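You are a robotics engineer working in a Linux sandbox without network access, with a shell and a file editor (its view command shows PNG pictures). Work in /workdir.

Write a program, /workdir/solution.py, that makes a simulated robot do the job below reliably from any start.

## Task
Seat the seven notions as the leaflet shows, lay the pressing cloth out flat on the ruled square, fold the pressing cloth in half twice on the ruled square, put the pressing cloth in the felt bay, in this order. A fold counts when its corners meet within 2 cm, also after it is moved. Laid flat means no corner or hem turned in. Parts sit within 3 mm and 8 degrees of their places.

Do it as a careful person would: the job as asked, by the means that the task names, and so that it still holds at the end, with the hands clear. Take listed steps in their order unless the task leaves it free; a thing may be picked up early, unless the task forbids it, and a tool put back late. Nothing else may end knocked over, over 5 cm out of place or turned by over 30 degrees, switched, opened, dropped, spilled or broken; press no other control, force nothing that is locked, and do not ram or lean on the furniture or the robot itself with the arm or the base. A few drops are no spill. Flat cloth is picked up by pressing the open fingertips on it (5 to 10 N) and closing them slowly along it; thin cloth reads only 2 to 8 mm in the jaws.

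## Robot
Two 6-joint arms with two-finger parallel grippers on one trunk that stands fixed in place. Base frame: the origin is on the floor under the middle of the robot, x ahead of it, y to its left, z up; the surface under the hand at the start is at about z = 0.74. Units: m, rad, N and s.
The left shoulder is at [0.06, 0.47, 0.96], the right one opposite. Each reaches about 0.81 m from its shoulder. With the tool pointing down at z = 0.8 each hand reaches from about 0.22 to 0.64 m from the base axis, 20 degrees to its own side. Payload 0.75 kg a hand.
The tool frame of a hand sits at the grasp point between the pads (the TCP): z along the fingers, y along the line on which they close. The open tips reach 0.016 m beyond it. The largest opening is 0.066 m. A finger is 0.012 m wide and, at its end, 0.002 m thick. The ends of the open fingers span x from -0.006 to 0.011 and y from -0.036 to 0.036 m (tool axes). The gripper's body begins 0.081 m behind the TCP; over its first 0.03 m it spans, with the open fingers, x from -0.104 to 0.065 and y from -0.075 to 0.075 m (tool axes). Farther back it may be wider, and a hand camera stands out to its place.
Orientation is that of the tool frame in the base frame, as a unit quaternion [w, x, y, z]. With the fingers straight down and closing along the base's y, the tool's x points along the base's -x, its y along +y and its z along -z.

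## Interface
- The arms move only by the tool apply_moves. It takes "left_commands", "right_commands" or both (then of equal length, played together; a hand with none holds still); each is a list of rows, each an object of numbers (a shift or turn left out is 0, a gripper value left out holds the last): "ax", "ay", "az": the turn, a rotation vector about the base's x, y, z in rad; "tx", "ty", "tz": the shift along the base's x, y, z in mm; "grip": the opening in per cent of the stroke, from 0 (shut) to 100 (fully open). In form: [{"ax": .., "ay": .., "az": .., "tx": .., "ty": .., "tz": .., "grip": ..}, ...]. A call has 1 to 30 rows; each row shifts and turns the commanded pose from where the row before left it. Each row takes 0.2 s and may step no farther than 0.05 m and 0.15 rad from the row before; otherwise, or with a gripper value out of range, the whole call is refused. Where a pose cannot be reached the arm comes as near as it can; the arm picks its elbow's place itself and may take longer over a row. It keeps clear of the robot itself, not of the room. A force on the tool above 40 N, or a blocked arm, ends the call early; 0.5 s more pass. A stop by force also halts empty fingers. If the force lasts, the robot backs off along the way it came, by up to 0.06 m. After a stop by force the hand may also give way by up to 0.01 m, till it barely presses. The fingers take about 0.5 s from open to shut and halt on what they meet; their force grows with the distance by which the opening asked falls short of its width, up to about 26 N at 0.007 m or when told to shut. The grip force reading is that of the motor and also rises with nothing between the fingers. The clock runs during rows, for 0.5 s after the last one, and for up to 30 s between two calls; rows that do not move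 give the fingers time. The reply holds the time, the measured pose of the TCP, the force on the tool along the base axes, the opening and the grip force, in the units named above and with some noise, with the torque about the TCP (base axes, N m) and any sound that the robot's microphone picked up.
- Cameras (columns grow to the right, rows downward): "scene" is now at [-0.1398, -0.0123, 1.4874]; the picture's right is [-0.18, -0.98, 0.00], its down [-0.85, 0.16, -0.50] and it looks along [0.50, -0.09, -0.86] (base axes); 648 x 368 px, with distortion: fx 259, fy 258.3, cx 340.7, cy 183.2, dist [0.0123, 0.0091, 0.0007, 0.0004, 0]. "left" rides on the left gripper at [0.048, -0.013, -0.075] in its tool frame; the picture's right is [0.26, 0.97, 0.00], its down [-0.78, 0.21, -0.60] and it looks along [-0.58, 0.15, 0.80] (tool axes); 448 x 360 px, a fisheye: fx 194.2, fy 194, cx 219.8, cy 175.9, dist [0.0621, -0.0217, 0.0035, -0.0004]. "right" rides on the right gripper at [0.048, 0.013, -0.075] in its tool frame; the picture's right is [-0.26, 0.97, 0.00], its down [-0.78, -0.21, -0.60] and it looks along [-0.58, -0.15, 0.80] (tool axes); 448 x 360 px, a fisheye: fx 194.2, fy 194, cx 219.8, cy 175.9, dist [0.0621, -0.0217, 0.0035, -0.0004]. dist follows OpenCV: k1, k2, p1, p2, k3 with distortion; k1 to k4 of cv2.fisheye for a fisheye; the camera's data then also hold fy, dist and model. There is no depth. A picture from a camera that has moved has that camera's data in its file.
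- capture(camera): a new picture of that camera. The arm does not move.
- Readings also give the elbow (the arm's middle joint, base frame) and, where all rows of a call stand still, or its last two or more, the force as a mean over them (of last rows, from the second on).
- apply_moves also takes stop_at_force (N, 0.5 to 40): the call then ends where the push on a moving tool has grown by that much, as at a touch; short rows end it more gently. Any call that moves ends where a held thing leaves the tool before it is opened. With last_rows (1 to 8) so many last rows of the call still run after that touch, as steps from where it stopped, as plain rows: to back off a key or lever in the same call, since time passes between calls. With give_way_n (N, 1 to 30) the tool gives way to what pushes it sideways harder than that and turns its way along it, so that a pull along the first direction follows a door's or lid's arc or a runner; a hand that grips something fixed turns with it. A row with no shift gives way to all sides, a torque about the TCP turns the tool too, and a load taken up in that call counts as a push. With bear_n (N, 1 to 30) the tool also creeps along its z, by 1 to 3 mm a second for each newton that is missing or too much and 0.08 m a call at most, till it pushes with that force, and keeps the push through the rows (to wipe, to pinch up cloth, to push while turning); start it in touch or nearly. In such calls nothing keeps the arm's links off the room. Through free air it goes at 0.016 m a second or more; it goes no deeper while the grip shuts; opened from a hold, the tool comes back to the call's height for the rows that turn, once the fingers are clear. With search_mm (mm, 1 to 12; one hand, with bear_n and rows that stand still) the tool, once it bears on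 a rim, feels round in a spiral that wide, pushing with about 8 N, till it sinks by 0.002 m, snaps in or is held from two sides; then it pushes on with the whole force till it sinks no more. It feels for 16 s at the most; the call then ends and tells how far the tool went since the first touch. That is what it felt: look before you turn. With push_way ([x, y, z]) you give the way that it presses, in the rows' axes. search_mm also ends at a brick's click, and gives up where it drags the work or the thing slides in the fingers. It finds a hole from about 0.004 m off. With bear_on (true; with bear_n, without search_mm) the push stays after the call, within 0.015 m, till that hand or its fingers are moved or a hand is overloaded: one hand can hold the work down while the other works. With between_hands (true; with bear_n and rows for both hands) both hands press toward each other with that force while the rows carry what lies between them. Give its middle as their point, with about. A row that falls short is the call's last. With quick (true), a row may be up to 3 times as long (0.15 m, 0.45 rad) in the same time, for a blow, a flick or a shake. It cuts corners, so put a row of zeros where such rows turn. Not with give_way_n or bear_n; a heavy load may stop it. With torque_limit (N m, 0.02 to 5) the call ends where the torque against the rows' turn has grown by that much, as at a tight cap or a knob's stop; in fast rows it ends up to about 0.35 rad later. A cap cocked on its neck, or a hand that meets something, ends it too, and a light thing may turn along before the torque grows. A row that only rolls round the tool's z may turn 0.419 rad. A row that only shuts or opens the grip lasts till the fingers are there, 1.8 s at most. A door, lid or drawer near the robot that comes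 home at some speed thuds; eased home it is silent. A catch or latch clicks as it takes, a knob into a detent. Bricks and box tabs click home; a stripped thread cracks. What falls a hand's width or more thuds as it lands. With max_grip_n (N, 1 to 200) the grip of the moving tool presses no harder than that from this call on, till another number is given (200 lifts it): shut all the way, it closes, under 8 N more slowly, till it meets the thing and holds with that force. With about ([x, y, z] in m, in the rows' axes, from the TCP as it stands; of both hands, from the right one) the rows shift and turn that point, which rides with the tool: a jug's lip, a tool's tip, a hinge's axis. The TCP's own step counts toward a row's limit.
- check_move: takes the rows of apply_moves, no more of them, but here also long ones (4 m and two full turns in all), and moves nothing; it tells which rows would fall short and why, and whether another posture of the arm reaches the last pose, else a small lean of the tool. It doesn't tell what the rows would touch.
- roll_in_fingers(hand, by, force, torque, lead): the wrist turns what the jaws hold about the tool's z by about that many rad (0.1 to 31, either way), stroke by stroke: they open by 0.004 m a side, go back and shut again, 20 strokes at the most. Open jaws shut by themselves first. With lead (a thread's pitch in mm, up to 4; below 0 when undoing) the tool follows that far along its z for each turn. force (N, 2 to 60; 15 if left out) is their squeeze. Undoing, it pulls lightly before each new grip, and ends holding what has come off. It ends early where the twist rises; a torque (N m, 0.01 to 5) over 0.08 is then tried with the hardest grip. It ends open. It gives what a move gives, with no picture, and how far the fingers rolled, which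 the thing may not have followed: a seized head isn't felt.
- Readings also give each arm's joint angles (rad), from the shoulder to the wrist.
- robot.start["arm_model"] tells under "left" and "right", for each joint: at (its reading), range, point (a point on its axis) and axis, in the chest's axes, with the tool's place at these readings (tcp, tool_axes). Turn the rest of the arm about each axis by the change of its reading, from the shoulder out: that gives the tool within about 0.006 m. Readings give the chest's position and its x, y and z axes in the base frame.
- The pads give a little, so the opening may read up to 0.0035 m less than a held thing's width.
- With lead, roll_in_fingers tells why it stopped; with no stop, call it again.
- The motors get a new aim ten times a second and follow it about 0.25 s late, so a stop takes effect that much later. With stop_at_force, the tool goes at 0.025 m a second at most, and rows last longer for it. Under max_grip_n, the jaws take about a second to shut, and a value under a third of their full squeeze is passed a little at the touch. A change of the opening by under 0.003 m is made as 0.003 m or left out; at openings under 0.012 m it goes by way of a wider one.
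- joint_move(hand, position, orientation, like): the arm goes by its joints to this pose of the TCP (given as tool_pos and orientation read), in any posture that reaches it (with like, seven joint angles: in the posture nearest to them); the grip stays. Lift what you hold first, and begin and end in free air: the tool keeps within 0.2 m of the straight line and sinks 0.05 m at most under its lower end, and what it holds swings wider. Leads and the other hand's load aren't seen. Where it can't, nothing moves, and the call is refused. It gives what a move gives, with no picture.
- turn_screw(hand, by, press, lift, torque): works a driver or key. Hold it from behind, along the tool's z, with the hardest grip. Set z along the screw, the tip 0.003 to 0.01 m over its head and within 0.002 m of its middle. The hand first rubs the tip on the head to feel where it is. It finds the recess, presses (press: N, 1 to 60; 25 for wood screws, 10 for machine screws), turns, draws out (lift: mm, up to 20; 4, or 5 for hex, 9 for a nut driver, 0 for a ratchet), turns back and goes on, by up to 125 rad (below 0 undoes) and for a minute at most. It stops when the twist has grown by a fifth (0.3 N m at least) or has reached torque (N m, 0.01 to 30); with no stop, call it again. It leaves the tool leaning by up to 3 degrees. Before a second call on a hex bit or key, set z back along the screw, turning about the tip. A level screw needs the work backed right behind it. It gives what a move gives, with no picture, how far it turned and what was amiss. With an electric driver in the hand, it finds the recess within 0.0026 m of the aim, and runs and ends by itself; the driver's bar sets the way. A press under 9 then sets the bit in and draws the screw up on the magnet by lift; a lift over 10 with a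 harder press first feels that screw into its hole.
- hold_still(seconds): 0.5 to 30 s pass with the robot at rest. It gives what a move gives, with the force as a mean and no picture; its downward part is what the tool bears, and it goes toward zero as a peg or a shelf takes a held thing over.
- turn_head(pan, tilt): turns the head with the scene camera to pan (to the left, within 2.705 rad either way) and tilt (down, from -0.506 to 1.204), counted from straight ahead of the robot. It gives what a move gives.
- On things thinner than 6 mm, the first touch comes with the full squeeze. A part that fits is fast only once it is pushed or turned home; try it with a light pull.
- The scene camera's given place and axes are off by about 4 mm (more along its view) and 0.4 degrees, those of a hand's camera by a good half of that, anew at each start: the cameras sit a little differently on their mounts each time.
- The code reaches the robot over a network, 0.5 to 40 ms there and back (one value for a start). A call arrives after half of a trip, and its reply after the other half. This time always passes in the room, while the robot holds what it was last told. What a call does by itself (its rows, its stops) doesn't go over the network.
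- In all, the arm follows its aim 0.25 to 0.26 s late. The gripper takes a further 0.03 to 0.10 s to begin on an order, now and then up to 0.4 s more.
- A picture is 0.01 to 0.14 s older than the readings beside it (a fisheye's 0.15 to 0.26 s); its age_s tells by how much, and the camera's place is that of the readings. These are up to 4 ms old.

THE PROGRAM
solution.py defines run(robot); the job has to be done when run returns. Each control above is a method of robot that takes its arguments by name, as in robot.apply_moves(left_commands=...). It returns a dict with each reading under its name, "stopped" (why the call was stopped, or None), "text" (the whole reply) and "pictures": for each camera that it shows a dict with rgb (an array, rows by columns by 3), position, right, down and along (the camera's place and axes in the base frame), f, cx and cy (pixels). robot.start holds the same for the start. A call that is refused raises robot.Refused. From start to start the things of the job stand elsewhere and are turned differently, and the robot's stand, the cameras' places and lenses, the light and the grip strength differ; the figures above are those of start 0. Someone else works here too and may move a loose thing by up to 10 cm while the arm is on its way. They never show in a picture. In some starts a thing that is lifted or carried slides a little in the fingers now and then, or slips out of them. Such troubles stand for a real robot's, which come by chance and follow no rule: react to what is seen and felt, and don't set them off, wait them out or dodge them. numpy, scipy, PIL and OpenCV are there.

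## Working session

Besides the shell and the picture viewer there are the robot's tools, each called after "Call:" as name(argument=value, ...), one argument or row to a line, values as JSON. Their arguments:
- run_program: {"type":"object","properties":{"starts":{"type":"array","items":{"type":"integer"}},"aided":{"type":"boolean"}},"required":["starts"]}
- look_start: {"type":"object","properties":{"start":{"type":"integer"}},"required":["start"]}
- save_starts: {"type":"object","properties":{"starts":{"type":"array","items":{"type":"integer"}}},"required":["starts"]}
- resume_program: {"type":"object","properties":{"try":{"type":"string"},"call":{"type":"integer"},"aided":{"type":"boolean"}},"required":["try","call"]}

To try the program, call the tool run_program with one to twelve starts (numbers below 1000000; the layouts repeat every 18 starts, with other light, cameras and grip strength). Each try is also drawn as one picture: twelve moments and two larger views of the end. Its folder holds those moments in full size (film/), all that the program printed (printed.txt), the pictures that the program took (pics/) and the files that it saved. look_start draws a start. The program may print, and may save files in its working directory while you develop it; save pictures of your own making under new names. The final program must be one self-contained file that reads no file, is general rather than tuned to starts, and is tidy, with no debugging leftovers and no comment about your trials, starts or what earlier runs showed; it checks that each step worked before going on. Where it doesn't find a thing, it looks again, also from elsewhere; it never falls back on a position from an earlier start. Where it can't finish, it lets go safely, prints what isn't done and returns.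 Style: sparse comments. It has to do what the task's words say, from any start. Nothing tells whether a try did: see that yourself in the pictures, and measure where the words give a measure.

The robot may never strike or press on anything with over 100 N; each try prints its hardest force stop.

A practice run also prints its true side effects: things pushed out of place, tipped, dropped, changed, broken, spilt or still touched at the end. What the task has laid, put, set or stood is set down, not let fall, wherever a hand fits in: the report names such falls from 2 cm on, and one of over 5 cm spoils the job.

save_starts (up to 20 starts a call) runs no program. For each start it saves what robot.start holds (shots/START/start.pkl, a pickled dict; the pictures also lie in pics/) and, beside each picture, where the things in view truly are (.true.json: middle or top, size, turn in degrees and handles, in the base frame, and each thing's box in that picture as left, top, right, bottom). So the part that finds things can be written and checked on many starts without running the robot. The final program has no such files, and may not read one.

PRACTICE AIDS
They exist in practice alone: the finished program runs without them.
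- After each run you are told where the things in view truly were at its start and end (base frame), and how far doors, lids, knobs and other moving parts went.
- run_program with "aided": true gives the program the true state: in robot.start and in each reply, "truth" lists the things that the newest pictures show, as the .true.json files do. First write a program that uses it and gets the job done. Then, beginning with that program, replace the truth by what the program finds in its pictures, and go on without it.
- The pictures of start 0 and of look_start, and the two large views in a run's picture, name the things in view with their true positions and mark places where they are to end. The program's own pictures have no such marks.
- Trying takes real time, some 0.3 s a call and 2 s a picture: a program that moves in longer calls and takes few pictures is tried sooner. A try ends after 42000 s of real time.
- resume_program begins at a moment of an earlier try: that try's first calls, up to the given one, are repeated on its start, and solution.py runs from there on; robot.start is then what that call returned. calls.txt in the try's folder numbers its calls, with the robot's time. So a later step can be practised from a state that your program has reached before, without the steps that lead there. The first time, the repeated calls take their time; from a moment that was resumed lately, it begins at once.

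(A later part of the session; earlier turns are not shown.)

Call:
resume_program(
  try="118_start0",
  call=163,
  aided=true,
)

```text
start 0: the program ran to its end; ended at 368 s after 48 calls; force stops 0; side effects: none; picture: runs/122_start0/film.png
truly, at the start (base frame, m): blue cotton reel middle [0.363, 0.155, 0.764], turned 179.0 degrees; red cotton reel middle [0.37, 0.352, 0.764], turned -89.0 degrees; black cotton reel middle [0.392, 0.268, 0.764], turned 78.0 degrees; tailors thimble middle [0.297, 0.219, 0.755], turned 163.0 degrees; round tape measure middle [0.281, 0.357, 0.755], turned 74.0 degrees; little pincushion middle [0.293, 0.271, 0.763], turned -150.0 degrees; chalk pen middle [0.311, 0.174, 0.776], turned 47.0 degrees; pressing cloth middle [0.52, 0.341, 0.756], its own corners [[0.473, 0.446, 0.741], [0.46, 0.3, 0.74], [0.578, 0.287, 0.741], [0.589, 0.436, 0.741]], 30% lying open; ruled square top [0.4, -0.08, 0.74], turned -90.0 degrees; felt bay top [0.475, -0.415, 0.748], turned -90.0 degrees; pink notions tray middle [0.323, 0.255, 0.746], turned -89.0 degrees; patched orange t-shirt middle [0.756, 0.321, 0.778], its own corners (two of the hem, then the upper outer ends) [[0.786, 0.298, 0.745], [0.728, 0.309, 0.745], [0.661, 0.288, 0.745], [0.806, 0.364, 0.745]], the middle of its top edge [0.721, 0.325, 0.804], 17% lying open; mending basket middle [0.745, 0.315, 0.767], turned -90.0 degrees
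truly, at the end (base frame, m): blue cotton reel middle [0.363, 0.155, 0.764], turned 179.0 degrees; red cotton reel middle [0.37, 0.352, 0.764], turned -89.0 degrees; black cotton reel middle [0.392, 0.268, 0.764], turned 78.0 degrees; tailors thimble middle [0.297, 0.219, 0.755], turned 163.0 degrees; round tape measure middle [0.281, 0.357, 0.755], turned 74.0 degrees; little pincushion middle [0.293, 0.271, 0.763], turned -150.0 degrees; chalk pen middle [0.311, 0.174, 0.776], turned 47.0 degrees; pressing cloth middle [0.352, 0.006, 0.752], its own corners [[0.31, -0.124, 0.741], [0.26, 0.006, 0.753], [0.388, 0.026, 0.745], [0.288, -0.051, 0.741]], 30% lying open; ruled square top [0.4, -0.08, 0.74], turned -90.0 degrees; felt bay top [0.475, -0.415, 0.748], turned -90.0 degrees; wooden fitting tray middle [0.41, -0.415, 0.758], turned -90.0 degrees; pink notions tray middle [0.323, 0.255, 0.746], turned -89.0 degrees; folded blue t-shirt middle [0.705, -0.47, 0.771], turned -89.0 degrees
4 strip [[161, -32, 9], [151, -31, 1], [-148, -25, 1], [-138, -33, 1]] top z 15 [0.0, 0.0]
gaps {'01': (10, 13), '23': (13, 13)}
[[-148, 117, 0], [-148, -30, 0]]
True
18 shut [[160, -32, 10], [150, -30, 1], [-87, -23, 1], [-87, -25, 2]] top z 25 [3.2, 8.7]
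gaps {'01': (10, 14), '23': (2, 2)}
== call 22 t 329.1 shut
half 0.05794140464579911
  tips [[-144, 100, 300], [-144, -14, 300]] True
26 hang [[-126, -37, 37], [-149, 45, 17], [-184, 74, 210], [-147, -23, 296]] top z 321 [2.9, 8.1]
gaps {'01': (85, 87)}
== call 28 t 339.2 hang
  tips [[77, 102, 106], [77, -16, 106]] True
30 half [[-104, -44, 1], [-132, 80, 13], [24, 62, 20], [74, -23, 104]] top z 127 [2.9, 8.1]
gaps {}
== call 34 t 348.0 half
  tips [[-88, 153, 19], [-88, 31, 14]] True
36 down [[-90, -44, 1], [-141, 86, 11], [-13, 105, 6], [-91, 24, 12]] top z 44 [2.9, 8.4]
gaps {'03': (68, 69), '13': (80, 80), '23': (112, 113)}
== call 40 t 355.9 down
48 laid [[-90, -44, 1], [-140, 86, 13], [-12, 106, 5], [-112, 29, 1]] top z 36 [39.7, 40.3]
gaps {'03': (76, 76), '13': (64, 65)}
== call 48 t 368.2 laid
```

```bash
cd /workdir; python3 zs.py 122 2: 4
```

```text
(no output)
```

View /workdir/view/a.png

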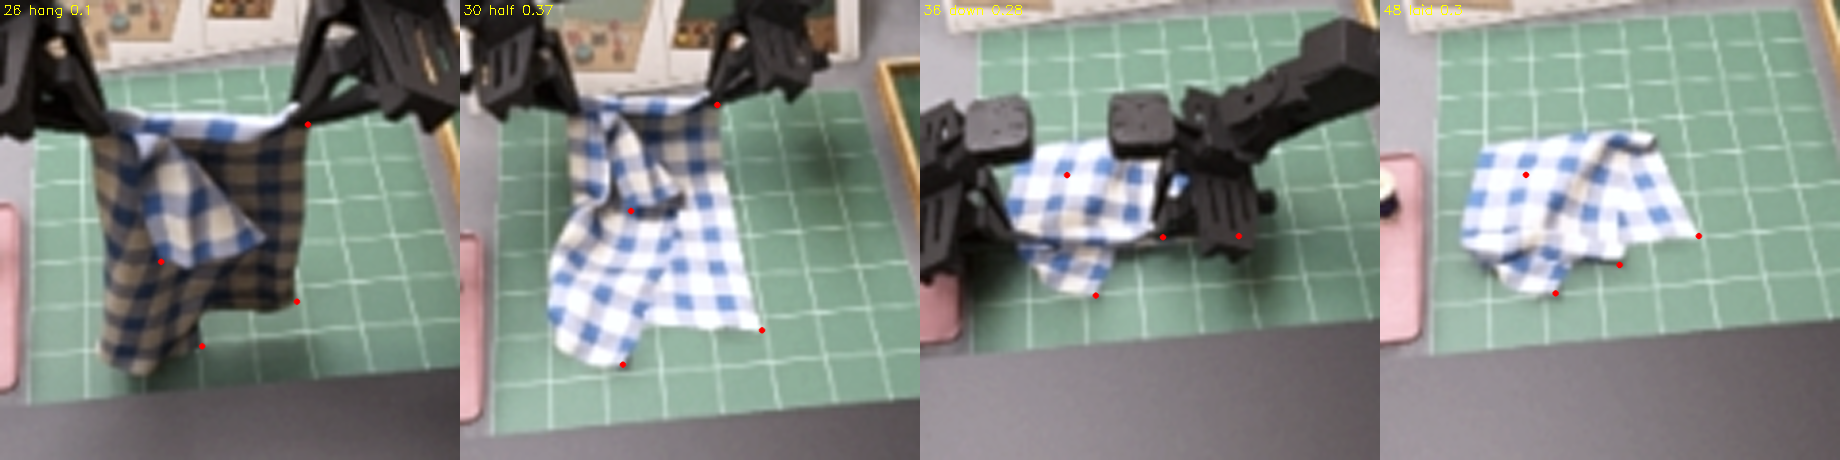

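```bash
cd /workdir; python3 - <<'E'
s=open('e68.py').read()
a=s.index("    c=survey(rig).sheet()"); b=s.index("    tips={")
blk=s[a:b]
s=s[:a]+"    if not K.get('held'):\n"+"".join("    "+l+"\n" for l in blk.splitlines())+s[b:]
open('e68.py','w').write(s)
E
./p.sh e68.py 118 'Q=dict(held=1,n=0.28,land=0.025)'
```

```text
(no output)
```

Call:
resume_program(
  try="121_start0",
  call=187,
  aided=true,
)

```text
start 0: the program ran to its end; ended at 372 s after 27 calls; force stops 0; side effects: none; picture: runs/123_start0/film.png
truly, at the start (base frame, m): blue cotton reel middle [0.363, 0.155, 0.764], turned 179.0 degrees; red cotton reel middle [0.37, 0.352, 0.764], turned -89.0 degrees; black cotton reel middle [0.392, 0.268, 0.764], turned 78.0 degrees; tailors thimble middle [0.297, 0.219, 0.755], turned 163.0 degrees; round tape measure middle [0.281, 0.357, 0.755], turned 74.0 degrees; little pincushion middle [0.293, 0.271, 0.763], turned -150.0 degrees; chalk pen middle [0.311, 0.174, 0.776], turned 47.0 degrees; pressing cloth middle [0.52, 0.341, 0.756], its own corners [[0.473, 0.446, 0.741], [0.46, 0.3, 0.74], [0.578, 0.287, 0.741], [0.589, 0.436, 0.741]], 30% lying open; ruled square top [0.4, -0.08, 0.74], turned -90.0 degrees; felt bay top [0.475, -0.415, 0.748], turned -90.0 degrees; pink notions tray middle [0.323, 0.255, 0.746], turned -89.0 degrees; patched orange t-shirt middle [0.756, 0.321, 0.778], its own corners (two of the hem, then the upper outer ends) [[0.786, 0.298, 0.745], [0.728, 0.309, 0.745], [0.661, 0.288, 0.745], [0.806, 0.364, 0.745]], the middle of its top edge [0.721, 0.325, 0.804], 17% lying open; mending basket middle [0.745, 0.315, 0.767], turned -90.0 degrees
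truly, at the end (base frame, m): blue cotton reel middle [0.363, 0.155, 0.764], turned 179.0 degrees; red cotton reel middle [0.37, 0.352, 0.764], turned -89.0 degrees; black cotton reel middle [0.392, 0.268, 0.764], turned 78.0 degrees; tailors thimble middle [0.297, 0.219, 0.755], turned 163.0 degrees; round tape measure middle [0.281, 0.357, 0.755], turned 74.0 degrees; little pincushion middle [0.293, 0.271, 0.763], turned -150.0 degrees; chalk pen middle [0.311, 0.174, 0.776], turned 47.0 degrees; pressing cloth middle [0.37, -0.042, 0.745], its own corners [[0.302, -0.128, 0.741], [0.289, -0.09, 0.753], [0.315, -0.105, 0.745], [0.303, -0.105, 0.768]], 27% lying open; ruled square top [0.4, -0.08, 0.74], turned -90.0 degrees; felt bay top [0.475, -0.415, 0.748], turned -90.0 degrees; wooden fitting tray middle [0.41, -0.415, 0.758], turned -90.0 degrees; pink notions tray middle [0.323, 0.255, 0.746], turned -89.0 degrees; folded blue t-shirt middle [0.705, -0.47, 0.771], turned -89.0 degrees
half 0.057526190930779195
  tips [[-141, 106, 304], [-143, -18, 302]] True
5 hang [[-129, -38, 27], [-151, -22, 29], [-144, -28, 298], [-145, -29, 327]] top z 327 [2.3, 2.3]
gaps {'01': (27, 27), '23': (1, 29)}
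== call 7 t 340.0 hang
  tips [[77, 104, 104], [79, -16, 104]] True
9 half [[-98, -48, 1], [-108, -8, 17], [78, -25, 101], [78, -27, 130]] top z 130 [2.3, 2.3]
gaps {'01': (41, 44), '23': (2, 29)}
== call 13 t 348.8 half
  tips [[-77, 107, 15], [-76, -16, 17]] True
15 down [[-98, -48, 1], [-110, -8, 15], [-76, -25, 13], [-77, -27, 42]] top z 42 [2.3, 2.3]
gaps {'01': (42, 44), '02': (32, 34), '03': (30, 51), '12': (38, 38), '13': (38, 47), '23': (2, 29)}
== call 19 t 356.4 down
27 laid [[-98, -48, 1], [-111, -10, 13], [-85, -25, 5], [-97, -25, 28]] top z 28 [40.3, 40.3]
gaps {'01': (40, 42), '02': (26, 27), '03': (23, 35), '12': (30, 31), '13': (21, 25), '23': (12, 26)}
== call 27 t 372.0 laid
```

```bash
cd /workdir; python3 zs.py 123 : 4
```

```text
(no output)
```

View /workdir/view/a.png

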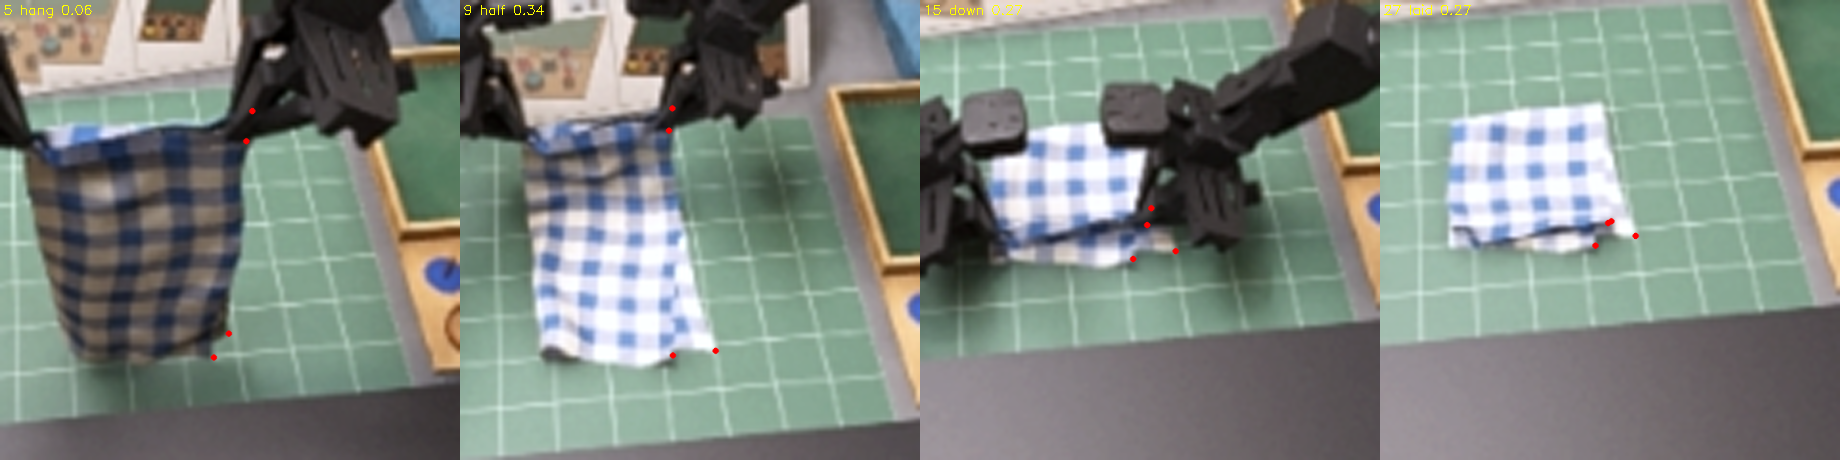

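```bash
cd /workdir; cat devhook.py; ./p.sh e66.py '' 'Q=dict(last=3,brief=1)'
```

```text
import pickle, traceback, time
np.set_printoptions(precision=4,suppress=True,linewidth=170)
LOG=[]; RIG=None
_init=Rig.__init__
def _spy_init(s,r):
    global RIG
    _init(s,r); RIG=s
Rig.__init__=_spy_init
class Spy:
    def __init__(s,r): s.r=r; s.start=r.start; s.Refused=r.Refused; s.n=0; s.truth={}; s.note(r.start); s.clock=0
    def note(s,rep):
        for t in rep.get('truth',None) or []: s.truth[t['name']]=t
    def __getattr__(s,k):
        f=getattr(s.r,k)
        def g(**kw):
            rep=f(**kw); s.n+=1; s.note(rep); s.clock=rep.get('clock',s.clock)
            if k!='check_move' and (rep['stopped'] or 'out of reach' in rep['text']):
                print('   [call',s.n,'stop]',rep['stopped'],[l[:150] for l in rep['text'].split('\n') if 'out of reach' in l])
            if 'sound' in rep['text'] or 'heard' in rep['text']: print('   [call',s.n,']',[l[:150] for l in rep['text'].split('\n') if 'sound' in l or 'heard' in l])
            return rep
        return g
def keep(tag,view,**extra):
    v=copy.copy(view); d=dict(tag=tag,scale=0.85,mat=None if RIG is None or RIG.mat is None else (RIG.mat.p,RIG.mat.R),call=SPY.n,jpg=cv2.imencode('.png',np.clip(v.rgb*0.85,0,255).round().astype(np.uint8))[1].tobytes(),p=v.pose.p,R=v.pose.R,focal=v.focal,centre=v.centre,dist=v.dist,fisheye=v.fisheye,truth=copy.deepcopy(SPY.truth),**extra)
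    if hasattr(v,'mount'): d['mount']=(v.mount.p,v.mount.R); d['opening']=v.opening
    LOG.append(d)
def state(rig):
    return dict(mat=(rig.mat.p.tolist(),rig.mat.R.tolist()),fix=(rig.scene_fix.p.tolist(),rig.scene_fix.R.tolist()),gains={k:v.tolist() for k,v in rig.gains.items()},arms=[(a.errors.tolist(),a.doubt.tolist(),a.mount_error.tolist()) for a in rig.arms])
def restore(rig,s):
    rig.mat=Pose(*s['mat']); rig.scene_fix=Pose(*s['fix']); rig.gains.update({k:np.array(v) for k,v in s.get('gains',{}).items()})
    for a,(e,d,m) in zip(rig.arms,s['arms']): a.errors=np.array(e); a.doubt=np.array(d); a.mount_error=np.array(m); a.pose=a.true(a.q)
STATES={}
def mark(rig,tag):
    STATES[SPY.n]=state(rig); print('== call',SPY.n,'t',SPY.clock,tag)
BRIEF=[]
def devrun(robot,body):
    global SPY
    import io, contextlib
    SPY=Spy(robot); out=io.StringIO()
    with contextlib.redirect_stdout(out):
        try: body(SPY)
        except Failed as e: print(traceback.format_exc()[-1500:]); BRIEF.append('FAILED '+str(e))
        except Exception: print(traceback.format_exc()[-2500:]); BRIEF.append(traceback.format_exc()[-700:])
    pickle.dump((LOG,STATES),open('log.pkl','wb')); open('log.txt','w').write(out.getvalue())
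    print('\n'.join(BRIEF) if BRIEF else out.getvalue())
```

Call:
run_program(
  starts=[1,2,5,7,11,13],
  aided=true,
)

```text
start 1: the program ran to its end; ended at 289 s after 151 calls; force stops 0; side effects: none; picture: runs/124_start1/film.png
truly, at the start (base frame, m): blue cotton reel middle [0.292, 0.122, 0.764], turned 109.0 degrees; red cotton reel middle [0.392, 0.318, 0.764], turned -97.0 degrees; black cotton reel middle [0.354, 0.274, 0.764], turned 96.0 degrees; tailors thimble middle [0.338, 0.137, 0.755], turned -102.0 degrees; round tape measure middle [0.301, 0.314, 0.755], turned -97.0 degrees; little pincushion middle [0.29, 0.23, 0.763], turned -97.0 degrees; chalk pen middle [0.244, 0.203, 0.776], turned -31.0 degrees; pressing cloth middle [0.52, 0.291, 0.756], its own corners [[0.473, 0.396, 0.741], [0.46, 0.25, 0.74], [0.578, 0.237, 0.741], [0.589, 0.386, 0.741]], 30% lying open; ruled square top [0.4, -0.13, 0.74], turned -90.0 degrees; felt bay top [0.475, -0.465, 0.748], turned -90.0 degrees; pink notions tray middle [0.33, 0.23, 0.746], turned -97.0 degrees; leaflet middle [0.694, -0.098, 0.873], turned -96.0 degrees; patched orange t-shirt middle [0.756, 0.271, 0.778], its own corners (two of the hem, then the upper outer ends) [[0.786, 0.248, 0.745], [0.728, 0.259, 0.745], [0.661, 0.238, 0.745], [0.806, 0.314, 0.745]], the middle of its top edge [0.721, 0.275, 0.804], 17% lying open; mending basket middle [0.745, 0.265, 0.767], turned -90.0 degrees
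truly, at the end (base frame, m): blue cotton reel middle [0.292, 0.122, 0.764], turned 109.0 degrees; red cotton reel middle [0.392, 0.318, 0.764], turned -97.0 degrees; black cotton reel middle [0.354, 0.274, 0.764], turned 96.0 degrees; tailors thimble middle [0.338, 0.137, 0.755], turned -102.0 degrees; round tape measure middle [0.301, 0.314, 0.755], turned -97.0 degrees; little pincushion middle [0.29, 0.23, 0.763], turned -97.0 degrees; chalk pen middle [0.244, 0.203, 0.776], turned -31.0 degrees; pressing cloth middle [0.402, -0.092, 0.742], its own corners [[0.556, -0.161, 0.753], [0.556, -0.154, 0.741], [0.258, -0.166, 0.741], [0.258, -0.166, 0.742]], 52% lying open; ruled square top [0.4, -0.13, 0.74], turned -90.0 degrees; felt bay top [0.475, -0.465, 0.748], turned -90.0 degrees; wooden fitting tray middle [0.41, -0.465, 0.758], turned -90.0 degrees; pink notions tray middle [0.33, 0.23, 0.746], turned -97.0 degrees
92 laid 0.97 [] | 116 flat 0.98 [] | 140 fold1 0.5 [1, 13] | 151 end 0.52 [1, 13]

start 2: the program ran to its end; ended at 281 s after 153 calls; force stops 0; side effects: none; picture: runs/124_start2/film.png
truly, at the start (base frame, m): blue cotton reel middle [0.504, 0.128, 0.76], turned -159.0 degrees; red cotton reel middle [0.417, 0.139, 0.764], turned 53.0 degrees; black cotton reel middle [0.287, 0.176, 0.764], turned 87.0 degrees; tailors thimble middle [0.336, 0.159, 0.755], turned -97.0 degrees; round tape measure middle [0.391, 0.29, 0.755], turned 160.0 degrees; little pincushion middle [0.298, 0.286, 0.763], turned 33.0 degrees; chalk pen middle [0.301, 0.13, 0.776], turned -168.0 degrees; pressing cloth middle [0.57, 0.291, 0.756], its own corners [[0.523, 0.396, 0.741], [0.51, 0.25, 0.74], [0.628, 0.237, 0.741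], [0.639, 0.386, 0.741]], 30% lying open; ruled square top [0.45, -0.13, 0.74], turned -90.0 degrees; felt bay top [0.525, -0.465, 0.748], turned -90.0 degrees; pink notions tray middle [0.362, 0.234, 0.746], turned -92.0 degrees
truly, at the end (base frame, m): blue cotton reel middle [0.486, 0.107, 0.76], turned 169.0 degrees; red cotton reel middle [0.417, 0.139, 0.764], turned 53.0 degrees; black cotton reel middle [0.287, 0.176, 0.764], turned 87.0 degrees; tailors thimble middle [0.336, 0.159, 0.755], turned -97.0 degrees; round tape measure middle [0.391, 0.29, 0.755], turned 160.0 degrees; little pincushion middle [0.298, 0.286, 0.763], turned 33.0 degrees; chalk pen middle [0.301, 0.13, 0.776], turned -168.0 degrees; pressing cloth middle [0.447, -0.062, 0.743], its own corners [[0.626, -0.167, 0.744], [0.57, 0.058, 0.756], [0.277, 0.055, 0.741], [0.345, -0.236, 0.741]], 90% lying open; ruled square top [0.45, -0.13, 0.74], turned -90.0 degrees; felt bay top [0.525, -0.465, 0.748], turned -90.0 degrees; wooden fitting tray middle [0.46, -0.465, 0.758], turned -90.0 degrees; pink notions tray middle [0.362, 0.234, 0.746], turned -92.0 degrees
105 laid 0.96 [] | 134 flat 0.96 [] | 141 fold1 0.96 [] | 153 end 0.9 []

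start 5: the program ran to its end; ended at 160 s after 95 calls; force stops 1, the hardest at 41 N; side effects: none; picture: runs/124_start5/film.png
truly, at the start (base frame, m): blue cotton reel middle [0.321, 0.177, 0.764], turned 115.0 degrees; red cotton reel middle [0.451, 0.204, 0.76], turned -140.0 degrees; black cotton reel middle [0.346, 0.337, 0.764], turned -41.0 degrees; tailors thimble middle [0.394, 0.249, 0.755], turned -153.0 degrees; round tape measure middle [0.272, 0.31, 0.755], turned -87.0 degrees; little pincushion middle [0.252, 0.217, 0.763], turned -31.0 degrees; chalk pen middle [0.322, 0.259, 0.776], turned -27.0 degrees; pressing cloth middle [0.52, 0.341, 0.756], its own corners [[0.473, 0.446, 0.741], [0.46, 0.3, 0.74], [0.578, 0.287, 0.741], [0.589, 0.436, 0.741]], 30% lying open; ruled square top [0.4, -0.08, 0.74], turned -90.0 degrees; felt bay top [0.475, -0.415, 0.748], turned -90.0 degrees; pink notions tray middle [0.316, 0.232, 0.746], turned -87.0 degrees
truly, at the end (base frame, m): blue cotton reel middle [0.336, 0.191, 0.764], turned 120.0 degrees; red cotton reel middle [0.45, 0.195, 0.76], turned -164.0 degrees; black cotton reel middle [0.349, 0.353, 0.764], turned -37.0 degrees; tailors thimble middle [0.404, 0.269, 0.755], turned -148.0 degrees; round tape measure middle [0.277, 0.321, 0.755], turned -82.0 degrees; little pincushion middle [0.264, 0.226, 0.763], turned -26.0 degrees; chalk pen middle [0.332, 0.276, 0.776], turned -21.0 degrees; pressing cloth middle [0.366, -0.078, 0.746], its own corners [[0.457, 0.106, 0.741], [0.29, -0.009, 0.753], [0.334, -0.22, 0.741], [0.442, -0.173, 0.747]], 68% lying open; ruled square top [0.4, -0.08, 0.74], turned -90.0 degrees; felt bay top [0.475, -0.415, 0.748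], turned -90.0 degrees; wooden fitting tray middle [0.41, -0.415, 0.758], turned -90.0 degrees; pink notions tray middle [0.33, 0.25, 0.746], turned -81.0 degrees; folded blue t-shirt middle [0.705, -0.47, 0.771], turned -89.0 degrees
72 laid 0.63 [86] | 77 flat 0.63 [86] | 84 fold1 0.63 [86] | 95 end 0.68 []

start 7: the program ran to its end; ended at 302 s after 158 calls; force stops 0; side effects: none; picture: runs/124_start7/film.png
truly, at the start (base frame, m): blue cotton reel middle [0.395, 0.175, 0.764], turned -127.0 degrees; red cotton reel middle [0.454, 0.154, 0.76], turned 123.0 degrees; black cotton reel middle [0.283, 0.157, 0.764], turned -37.0 degrees; tailors thimble middle [0.269, 0.211, 0.755], turned -139.0 degrees; round tape measure middle [0.269, 0.373, 0.755], turned -46.0 degrees; little pincushion middle [0.379, 0.358, 0.763], turned 43.0 degrees; chalk pen middle [0.339, 0.217, 0.776], turned 13.0 degrees; pressing cloth middle [0.519, 0.341, 0.756], its own corners [[0.473, 0.446, 0.741], [0.46, 0.3, 0.74], [0.577, 0.287, 0.741], [0.589, 0.436, 0.741]], 30% lying open; ruled square top [0.4, -0.08, 0.74], turned -90.0 degrees; felt bay top [0.475, -0.415, 0.748], turned -90.0 degrees; pink notions tray middle [0.325, 0.265, 0.746], turned -90.0 degrees; patched orange t-shirt middle [0.756, 0.321, 0.778], its own corners (two of the hem, then the upper outer ends) [[0.786, 0.298, 0.745], [0.728, 0.309, 0.745], [0.661, 0.289, 0.745], [0.806, 0.364, 0.745]], the middle of its top edge [0.721, 0.325, 0.804], 17% lying open; leaflet middle [0.746, -0.087, 0.873], turned -104.0 degrees; mending basket middle [0.745, 0.315, 0.767], turned -90.0 degrees; wooden fitting tray middle [0.41, -0.415, 0.758], turned -90.0 degrees
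truly, at the end (base frame, m): blue cotton reel middle [0.395, 0.175, 0.764], turned -127.0 degrees; red cotton reel middle [0.435, 0.128, 0.76], turned 75.0 degrees; black cotton reel middle [0.283, 0.157, 0.764], turned -37.0 degrees; tailors thimble middle [0.269, 0.211, 0.755], turned -139.0 degrees; round tape measure middle [0.269, 0.373, 0.755], turned -46.0 degrees; little pincushion middle [0.379, 0.358, 0.763], turned 43.0 degrees; chalk pen middle [0.339, 0.217, 0.776], turned 13.0 degrees; pressing cloth middle [0.397, -0.043, 0.742], its own corners [[0.557, -0.109, 0.748], [0.549, -0.104, 0.741], [0.252, -0.118, 0.741], [0.259, -0.119, 0.742]], 52% lying open; ruled square top [0.4, -0.08, 0.74], turned -90.0 degrees; felt bay top [0.475, -0.415, 0.748], turned -90.0 degrees; wooden fitting tray middle [0.41, -0.415, 0.758], turned -90.0 degrees; pink notions tray middle [0.325, 0.265, 0.746], turned -90.0 degrees
93 laid 0.98 [] | 121 flat 0.99 [] | 145 fold1 0.52 [8, 13] | 158 end 0.52 [7, 11]

start 11: the program ran to its end; ended at 319 s after 170 calls; force stops 0; side effects: none; picture: runs/124_start11/film.png
truly, at the start (base frame, m): blue cotton reel middle [0.467, 0.17, 0.764], turned -87.0 degrees; red cotton reel middle [0.444, 0.344, 0.764], turned 172.0 degrees; black cotton reel middle [0.424, 0.225, 0.764], turned -81.0 degrees; tailors thimble middle [0.491, 0.253, 0.755], turned -68.0 degrees; round tape measure middle [0.346, 0.37, 0.755], turned 33.0 degrees; little pincushion middle [0.398, 0.175, 0.763], turned 92.0 degrees; chalk pen middle [0.521, 0.198, 0.772], turned 148.0 degrees; pressing cloth middle [0.62, 0.341, 0.756], its own corners [[0.573, 0.446, 0.741], [0.56, 0.3, 0.74], [0.678, 0.287, 0.741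], [0.689, 0.436, 0.741]], 30% lying open; ruled square top [0.5, -0.08, 0.74], turned -90.0 degrees; felt bay top [0.575, -0.415, 0.748], turned -90.0 degrees; pink notions tray middle [0.412, 0.264, 0.746], turned -87.0 degrees
truly, at the end (base frame, m): blue cotton reel middle [0.467, 0.17, 0.764], turned -87.0 degrees; red cotton reel middle [0.444, 0.344, 0.764], turned 172.0 degrees; black cotton reel middle [0.424, 0.225, 0.764], turned -81.0 degrees; tailors thimble middle [0.491, 0.253, 0.755], turned -68.0 degrees; round tape measure middle [0.346, 0.37, 0.755], turned 33.0 degrees; little pincushion middle [0.398, 0.175, 0.763], turned 92.0 degrees; chalk pen middle [0.519, 0.195, 0.772], turned 144.0 degrees; pressing cloth middle [0.485, -0.039, 0.742], its own corners [[0.645, -0.114, 0.75], [0.627, -0.111, 0.741], [0.328, -0.09, 0.741], [0.355, -0.122, 0.741]], 53% lying open; ruled square top [0.5, -0.08, 0.74], turned -90.0 degrees; felt bay top [0.575, -0.415, 0.748], turned -90.0 degrees; wooden fitting tray middle [0.51, -0.415, 0.758], turned -90.0 degrees; pink notions tray middle [0.412, 0.264, 0.746], turned -87.0 degrees
105 laid 0.97 [] | 133 flat 0.98 [] | 159 fold1 0.52 [20, 41] | 170 end 0.53 [20, 41]

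start 13: the program ran to its end; ended at 306 s after 155 calls; force stops 0; side effects: none; picture: runs/124_start13/film.png
truly, at the start (base frame, m): blue cotton reel middle [0.455, 0.136, 0.76], turned -50.0 degrees; red cotton reel middle [0.359, 0.211, 0.764], turned 135.0 degrees; black cotton reel middle [0.364, 0.159, 0.764], turned -175.0 degrees; tailors thimble middle [0.312, 0.133, 0.755], turned -170.0 degrees; round tape measure middle [0.29, 0.281, 0.755], turned -139.0 degrees; little pincushion middle [0.243, 0.2, 0.763], turned 153.0 degrees; chalk pen middle [0.231, 0.13, 0.776], turned -21.0 degrees; pressing cloth middle [0.519, 0.291, 0.756], its own corners [[0.473, 0.396, 0.741], [0.46, 0.25, 0.74], [0.578, 0.237, 0.741], [0.589, 0.386, 0.741]], 30% lying open; ruled square top [0.4, -0.13, 0.74], turned -90.0 degrees; felt bay top [0.475, -0.465, 0.748], turned -90.0 degrees; pink notions tray middle [0.309, 0.204, 0.746], turned -87.0 degrees
truly, at the end (base frame, m): blue cotton reel middle [0.43, 0.102, 0.76], turned -125.0 degrees; red cotton reel middle [0.359, 0.211, 0.764], turned 135.0 degrees; black cotton reel middle [0.364, 0.159, 0.764], turned -175.0 degrees; tailors thimble middle [0.312, 0.133, 0.755], turned -170.0 degrees; round tape measure middle [0.29, 0.281, 0.755], turned -139.0 degrees; little pincushion middle [0.243, 0.2, 0.763], turned 153.0 degrees; chalk pen middle [0.231, 0.13, 0.776], turned -21.0 degrees; pressing cloth middle [0.393, -0.09, 0.742], its own corners [[0.548, -0.165, 0.75], [0.545, -0.159, 0.744], [0.25, -0.161, 0.741], [0.25, -0.162, 0.741]], 52% lying open; ruled square top [0.4, -0.13, 0.74], turned -90.0 degrees; felt bay top [0.475, -0.465, 0.748], turned -90.0 degrees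; wooden fitting tray middle [0.41, -0.465, 0.758], turned -90.0 degrees; pink notions tray middle [0.309, 0.204, 0.746], turned -87.0 degrees
96 laid 0.98 [] | 120 flat 0.98 [] | 143 fold1 0.51 [1, 7] | 155 end 0.52 [1, 9]
```

```bash
cd /workdir; for s in 2 11; do echo == $s; cut -c1-220 runs/124_start$s/log.txt | grep -v "^gaps {}" | head -50; done; grep -n "stop\]" runs/124_start5/log.txt
```

```text
== 2
== call 29 t 40.4 calibrated
73 pinch right [108.  20.   1.] yaw 23 lean 11 drift [ 2. -4. 13.] w 0.0014 True
85 pinch left [ -1. 138.   1.] yaw -100 lean 11 drift [-1.  2. 13.] w 0.0022 True
True
105 laid [[128, 148, 4], [-144, 132, 22], [-167, -150, 1], [128, -140, 1]] top z 22 [0.0, 0.0]
   open 0.96 area 0.962 [([-155, 144], 20), ([-162, -145], -3), ([125, -137], -6), ([126, 153], 4)]
== call 105 t 196.0 laid
110 close_look ([-153, 143], 18)
124 sweep_out None
130 close_look ([-154, 147], 7)
True
134 flat [[128, 147, 4], [-152, 144, 16], [-167, -150, 1], [128, -140, 1]] top z 16 [66.0, 0.0]
   open 0.96 area 0.972 [([-158, 148], 12), ([-163, -146], -2), ([125, -137], -4), ([125, 154], 4)]
== call 134 t 243.8 flat
False
141 fold1 [[128, 147, 4], [-152, 144, 16], [-167, -150, 1], [128, -140, 1]] top z 16 [66.0, 66.0]
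   open 0.96 area 0.972 [([-158, 148], 12), ([-163, -145], -2), ([125, -137], -5), ([126, 153], 4)]
== call 141 t 255.6 fold1
True
153 end [[176, -37, 4], [120, 188, 16], [-173, 185, 1], [-105, -106, 1]] top z 25 [0.0, 0.0]
   open 0.9 area 0.951 [([-197, 198], 0), ([-100, -101], -4), ([178, -33], 3), ([113, 276], 0)]
== call 153 t 280.6 end
== 11
== call 30 t 42.3 calibrated
73 pinch right [91. 65.  4.] yaw 40 lean 38 drift [ 0.  1. 20.] w 0.0015 True
85 pinch left [-38. 143.   0.] yaw -84 lean 0 drift [-2.  2. 16.] w 0.0015 True
True
105 laid [[134, 124, 9], [-138, 122, 22], [-174, -158, 1], [126, -163, 1]] top z 22 [0.0, 0.0]
   open 0.97 area 0.996 [([-152, 139], 20), ([-199, -171], 0), ([123, -167], 3), ([131, 104], -17)]
== call 105 t 198.6 laid
110 close_look ([-153, 137], 21)
123 sweep_out None
129 close_look ([-156, 138], 9)
True
133 flat [[135, 123, 10], [-152, 137, 14], [-174, -158, 1], [126, -162, 1]] top z 14 [65.7, 0.0]
   open 0.98 area 1.005 [([-157, 144], 12), ([-199, -171], 0), ([122, -165], 2), ([131, 108], -14)]
== call 133 t 245.1 flat
   [call 145 stop] stopped in row 6 (left hand): the held thing left the tool; the commanded pose is now the measured one []
149 take [[118, 124, 9], [-136, 133, 14], [-159, -163, 1], [98, -164, 1]] top z 38 [1.9, 1.9]
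      tips [[-13, 113, 24], [-46, -156, 25]] True
True
159 fold1 [[17, 141, 10], [13, 123, 1], [-33, -174, 1], [1, -150, 1]] top z 14 [30.4, 29.5]
gaps {'01': (18, 21), '23': (42, 42)}
   open 0.52 area 0.506 [([-130, 145], 5), ([-163, -152], 4), ([5, -175], 21), ([15, 131], -13)]
== call 159 t 293.6 fold1
True
170 end [[145, -34, 10], [127, -31, 1], [-172, -10, 1], [-145, -42, 1]] top z 14 [0.0, 0.0]
gaps {'01': (18, 20), '23': (42, 42)}
   open 0.53 area 0.527 [([-163, 124], 8), ([-174, -48], 25), ([134, -28], -17), ([141, 115], 3)]
== call 170 t 318.5 end
18:   [call 90 stop] stopped in row 15 (left hand): the force on the tool passed its limit at 41 N (the readings are from after the stop); the commanded pose is now the measured one []
```

```bash
cd /workdir; python3 zs.py 124_start2,124_start11,124_start1,124_start7,124_start13 "1::4" 5; cat cm.py
```

```text
from dev import *
# cm.py RUN calls [height] : top views with rim
V=[v for v in views(sys.argv[1]) if v.call in eval(sys.argv[2])]
ims=[]
for v in V:
    c=ClothMap(v,v.mat,0.001,float(sys.argv[3]) if len(sys.argv)>3 else 0.001)
    im=np.clip(c.plan.draw(v),0,255).astype(np.uint8); im[c.mask&~ndimage.binary_erosion(c.mask)]=(255,255,0)
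    i=c.plan.index(c.rim).round().astype(int); im[i[:,1],i[:,0]]=(255,0,0)
    C=np.array(v.truth['pressing cloth']['own_corners'])+v.mat.p-v.truth['ruled square']['top']
    dots(im,c.plan.index(C),1,(255,0,255),2)
    ims.append(label(im[::-1,::-1],f'{v.call} {v.tag} {getattr(v,"sure","")}'))
show('a',montage(ims,3,1.0))
```

View /workdir/view/a.png

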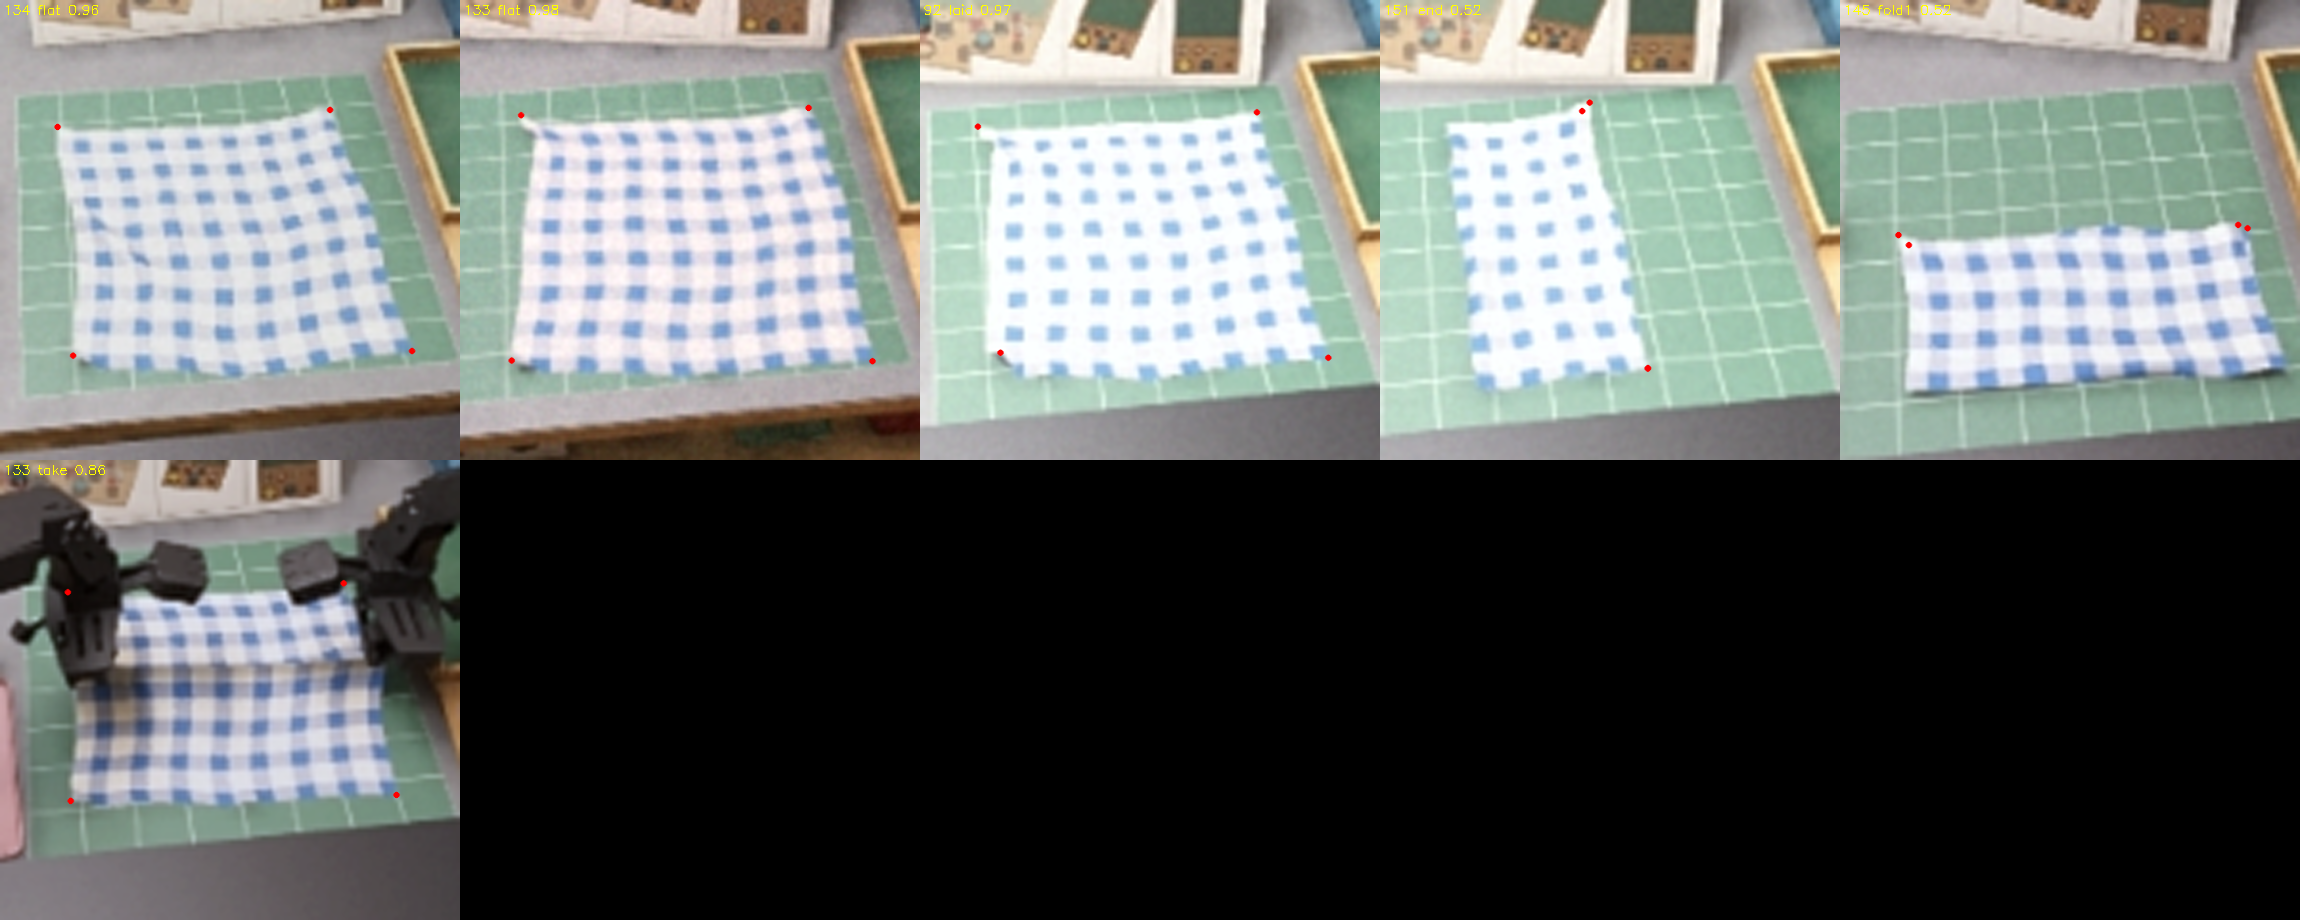

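```bash
cd /workdir; python3 - <<'E'
s=open('src/h_fold.py').read()
a=s.index("    def take(self, near):\n        rig = self.rig\n\n        def at(depth"); b=s.index("    def turn_onto")
s=s[:a]+'''    def take(self, near):
        rig = self.rig

        def at(depth, z, width=OPENING):
            lean = np.interp(width, [0.02, OPENING], [0.9, self.LEAN])
            return {arm: self.leaning(arm, near[arm] + self.FROM_END * self.ahead + depth * way + UP * z, lean, width)
                    for arm, way in self.inward.items()}

        hover(rig, at(-0.02, 0))
        for arm in rig.arms:
            look_on_mat(rig, arm)
        rig.move(at(-0.016, 0.009), 0.02)
        rig.settle(at(-0.01, 0.0035), 0.001)
        for depth, z in self.ENTRY:
            rig.move(at(depth, z), 0.003)
        rig.settle(at(depth, z), 0.003)
        widths = np.linspace(OPENING, 0, 15)[1:]
        poses = [at(depth, z + (OPENING - width) * 0.1, width) for width in widths]
        rig.play({arm: [pose[arm] for pose in poses] for arm in rig.arms}, dict.fromkeys(rig.arms, widths))
        rig.grip(dict.fromkeys(rig.arms, 0.0))
        self.holds = {arm: at_height(tip_of(arm), TABLE) - near[arm] for arm in rig.arms}
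        return rig.move(at(depth, 0.03, 0.0), 0.008) and all(map(holds_cloth, rig.arms))

'''+s[b:]
s=s.replace("    WIDTH = 0.04\n    FROM_END = 0.021\n    DEPTH = 0.016\n","    LEAN = 1.08\n    FROM_END = 0.021\n    ENTRY = [(0.003, 0.003), (0.009, 0.003), (0.009, 0.008), (0.018, 0.0035)]\n")
open('src/h_fold.py','w').write(s)
E
./p.sh e66.py 124_start7 'Q=dict(first=4,last=4,pics=1)'
```

```text
(no output)
```

Call:
resume_program(
  try="124_start7",
  call=158,
  aided=true,
)

```text
start 7: the program ran to its end; ended at 386 s after 61 calls; force stops 2, the hardest at 40 N; side effects: visit cloth is still touched; picture: runs/125_start7/film.png
truly, at the start (base frame, m): blue cotton reel middle [0.395, 0.175, 0.764], turned -127.0 degrees; red cotton reel middle [0.454, 0.154, 0.76], turned 123.0 degrees; black cotton reel middle [0.283, 0.157, 0.764], turned -37.0 degrees; tailors thimble middle [0.269, 0.211, 0.755], turned -139.0 degrees; round tape measure middle [0.269, 0.373, 0.755], turned -46.0 degrees; little pincushion middle [0.379, 0.358, 0.763], turned 43.0 degrees; chalk pen middle [0.339, 0.217, 0.776], turned 13.0 degrees; pressing cloth middle [0.519, 0.341, 0.756], its own corners [[0.473, 0.446, 0.741], [0.46, 0.3, 0.74], [0.577, 0.287, 0.741], [0.589, 0.436, 0.741]], 30% lying open; ruled square top [0.4, -0.08, 0.74], turned -90.0 degrees; felt bay top [0.475, -0.415, 0.748], turned -90.0 degrees; pink notions tray middle [0.325, 0.265, 0.746], turned -90.0 degrees; patched orange t-shirt middle [0.756, 0.321, 0.778], its own corners (two of the hem, then the upper outer ends) [[0.786, 0.298, 0.745], [0.728, 0.309, 0.745], [0.661, 0.289, 0.745], [0.806, 0.364, 0.745]], the middle of its top edge [0.721, 0.325, 0.804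], 17% lying open; leaflet middle [0.746, -0.087, 0.873], turned -104.0 degrees; mending basket middle [0.745, 0.315, 0.767], turned -90.0 degrees; wooden fitting tray middle [0.41, -0.415, 0.758], turned -90.0 degrees
truly, at the end (base frame, m): blue cotton reel middle [0.398, 0.187, 0.764], turned -127.0 degrees; red cotton reel middle [0.436, 0.128, 0.76], turned 75.0 degrees; black cotton reel middle [0.286, 0.184, 0.759], turned 2.0 degrees; tailors thimble middle [0.272, 0.223, 0.755], turned -140.0 degrees; round tape measure middle [0.273, 0.385, 0.755], turned -47.0 degrees; little pincushion middle [0.383, 0.369, 0.763], turned 42.0 degrees; chalk pen middle [0.342, 0.229, 0.776], turned 12.0 degrees; pressing cloth middle [0.355, -0.49, 0.88], its own corners [[0.416, -0.585, 0.78], [0.394, -0.575, 0.776], [0.311, -0.493, 1.028], [0.319, -0.493, 1.032]], 13% lying open; ruled square top [0.4, -0.08, 0.74], turned -90.0 degrees; felt bay top [0.475, -0.415, 0.748], turned -90.0 degrees; wooden fitting tray middle [0.41, -0.415, 0.758], turned -90.0 degrees; pink notions tray middle [0.329, 0.278, 0.746], turned -90.0 degrees; folded blue t-shirt middle [0.705, -0.469, 0.771], turned -89.0 degrees
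4 turned [[157, -29, 8], [149, -24, 1], [-148, -38, 1], [-141, -39, 2]] top z 13 [0.0, 0.0]
gaps {'01': (9, 12), '23': (7, 7)}
   open 0.52 area 0.507 [([-159, 112], 9), ([-145, -36], -1), ([154, -26], -4), ([139, 120], -1)]
== call 4 t 303.4 turned
7 end_of_strip [[-159, 111], [-148, -38]]
16 pinch_edge True
20 raise_end [[157, -28, 9], [149, -24, 1], [-133, -36, 2], [-128, -37, 4]] top z 17 [43.8, 43.7]
      tips [[-108, 100, 53], [-98, -19, 57]] True
24 end_of_strip [[142, 121], [154, -27]]
27 end_of_strip [[-149, 109], [-136, -33]]
   [call 33 stop] stopped in row 8 (left hand): the force on the tool passed its limit at 40 N (the readings are from after the stop); the commanded pose is now the measured one []
   [call 34 stop] stopped in row 9 (left hand): the force on the tool passed its limit at 40 N (the readings are from after the stop); the commanded pose is now the measured one []
    34 settled False [[-127, 96, 43], [-115, -43, 5]]
39 in [[157, -28, 9], [149, -24, 1], [-133, -36, 2], [-128, -37, 4]] top z 17 [65.8, 65.5]
    44 settled True [[-127, 91, 5], [-116, -12, 4]]
49 in [[157, -28, 9], [149, -24, 1], [-136, -32, 8], [-131, -37, 12]] top z 22 [65.8, 65.5]
57 take [[157, -28, 9], [149, -24, 1], [-134, -34, 40], [-131, -38, 43]] top z 45 [0.0, 2.2]
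      tips [[-129, 92, 29], [-115, -14, 30]] False
False
61 end [[16, -505, 40], [-6, -495, 36], [-89, -413, 288], [-81, -413, 292]] top z 292 [0.0, 2.2]
gaps {'01': (24, 24), '23': (8, 9)}
   open 0.13 area 0.0 None
== call 61 t 385.6 end
```

```bash
cd /workdir; ./v2.sh 125 1: held
```

```text
(no output)
```

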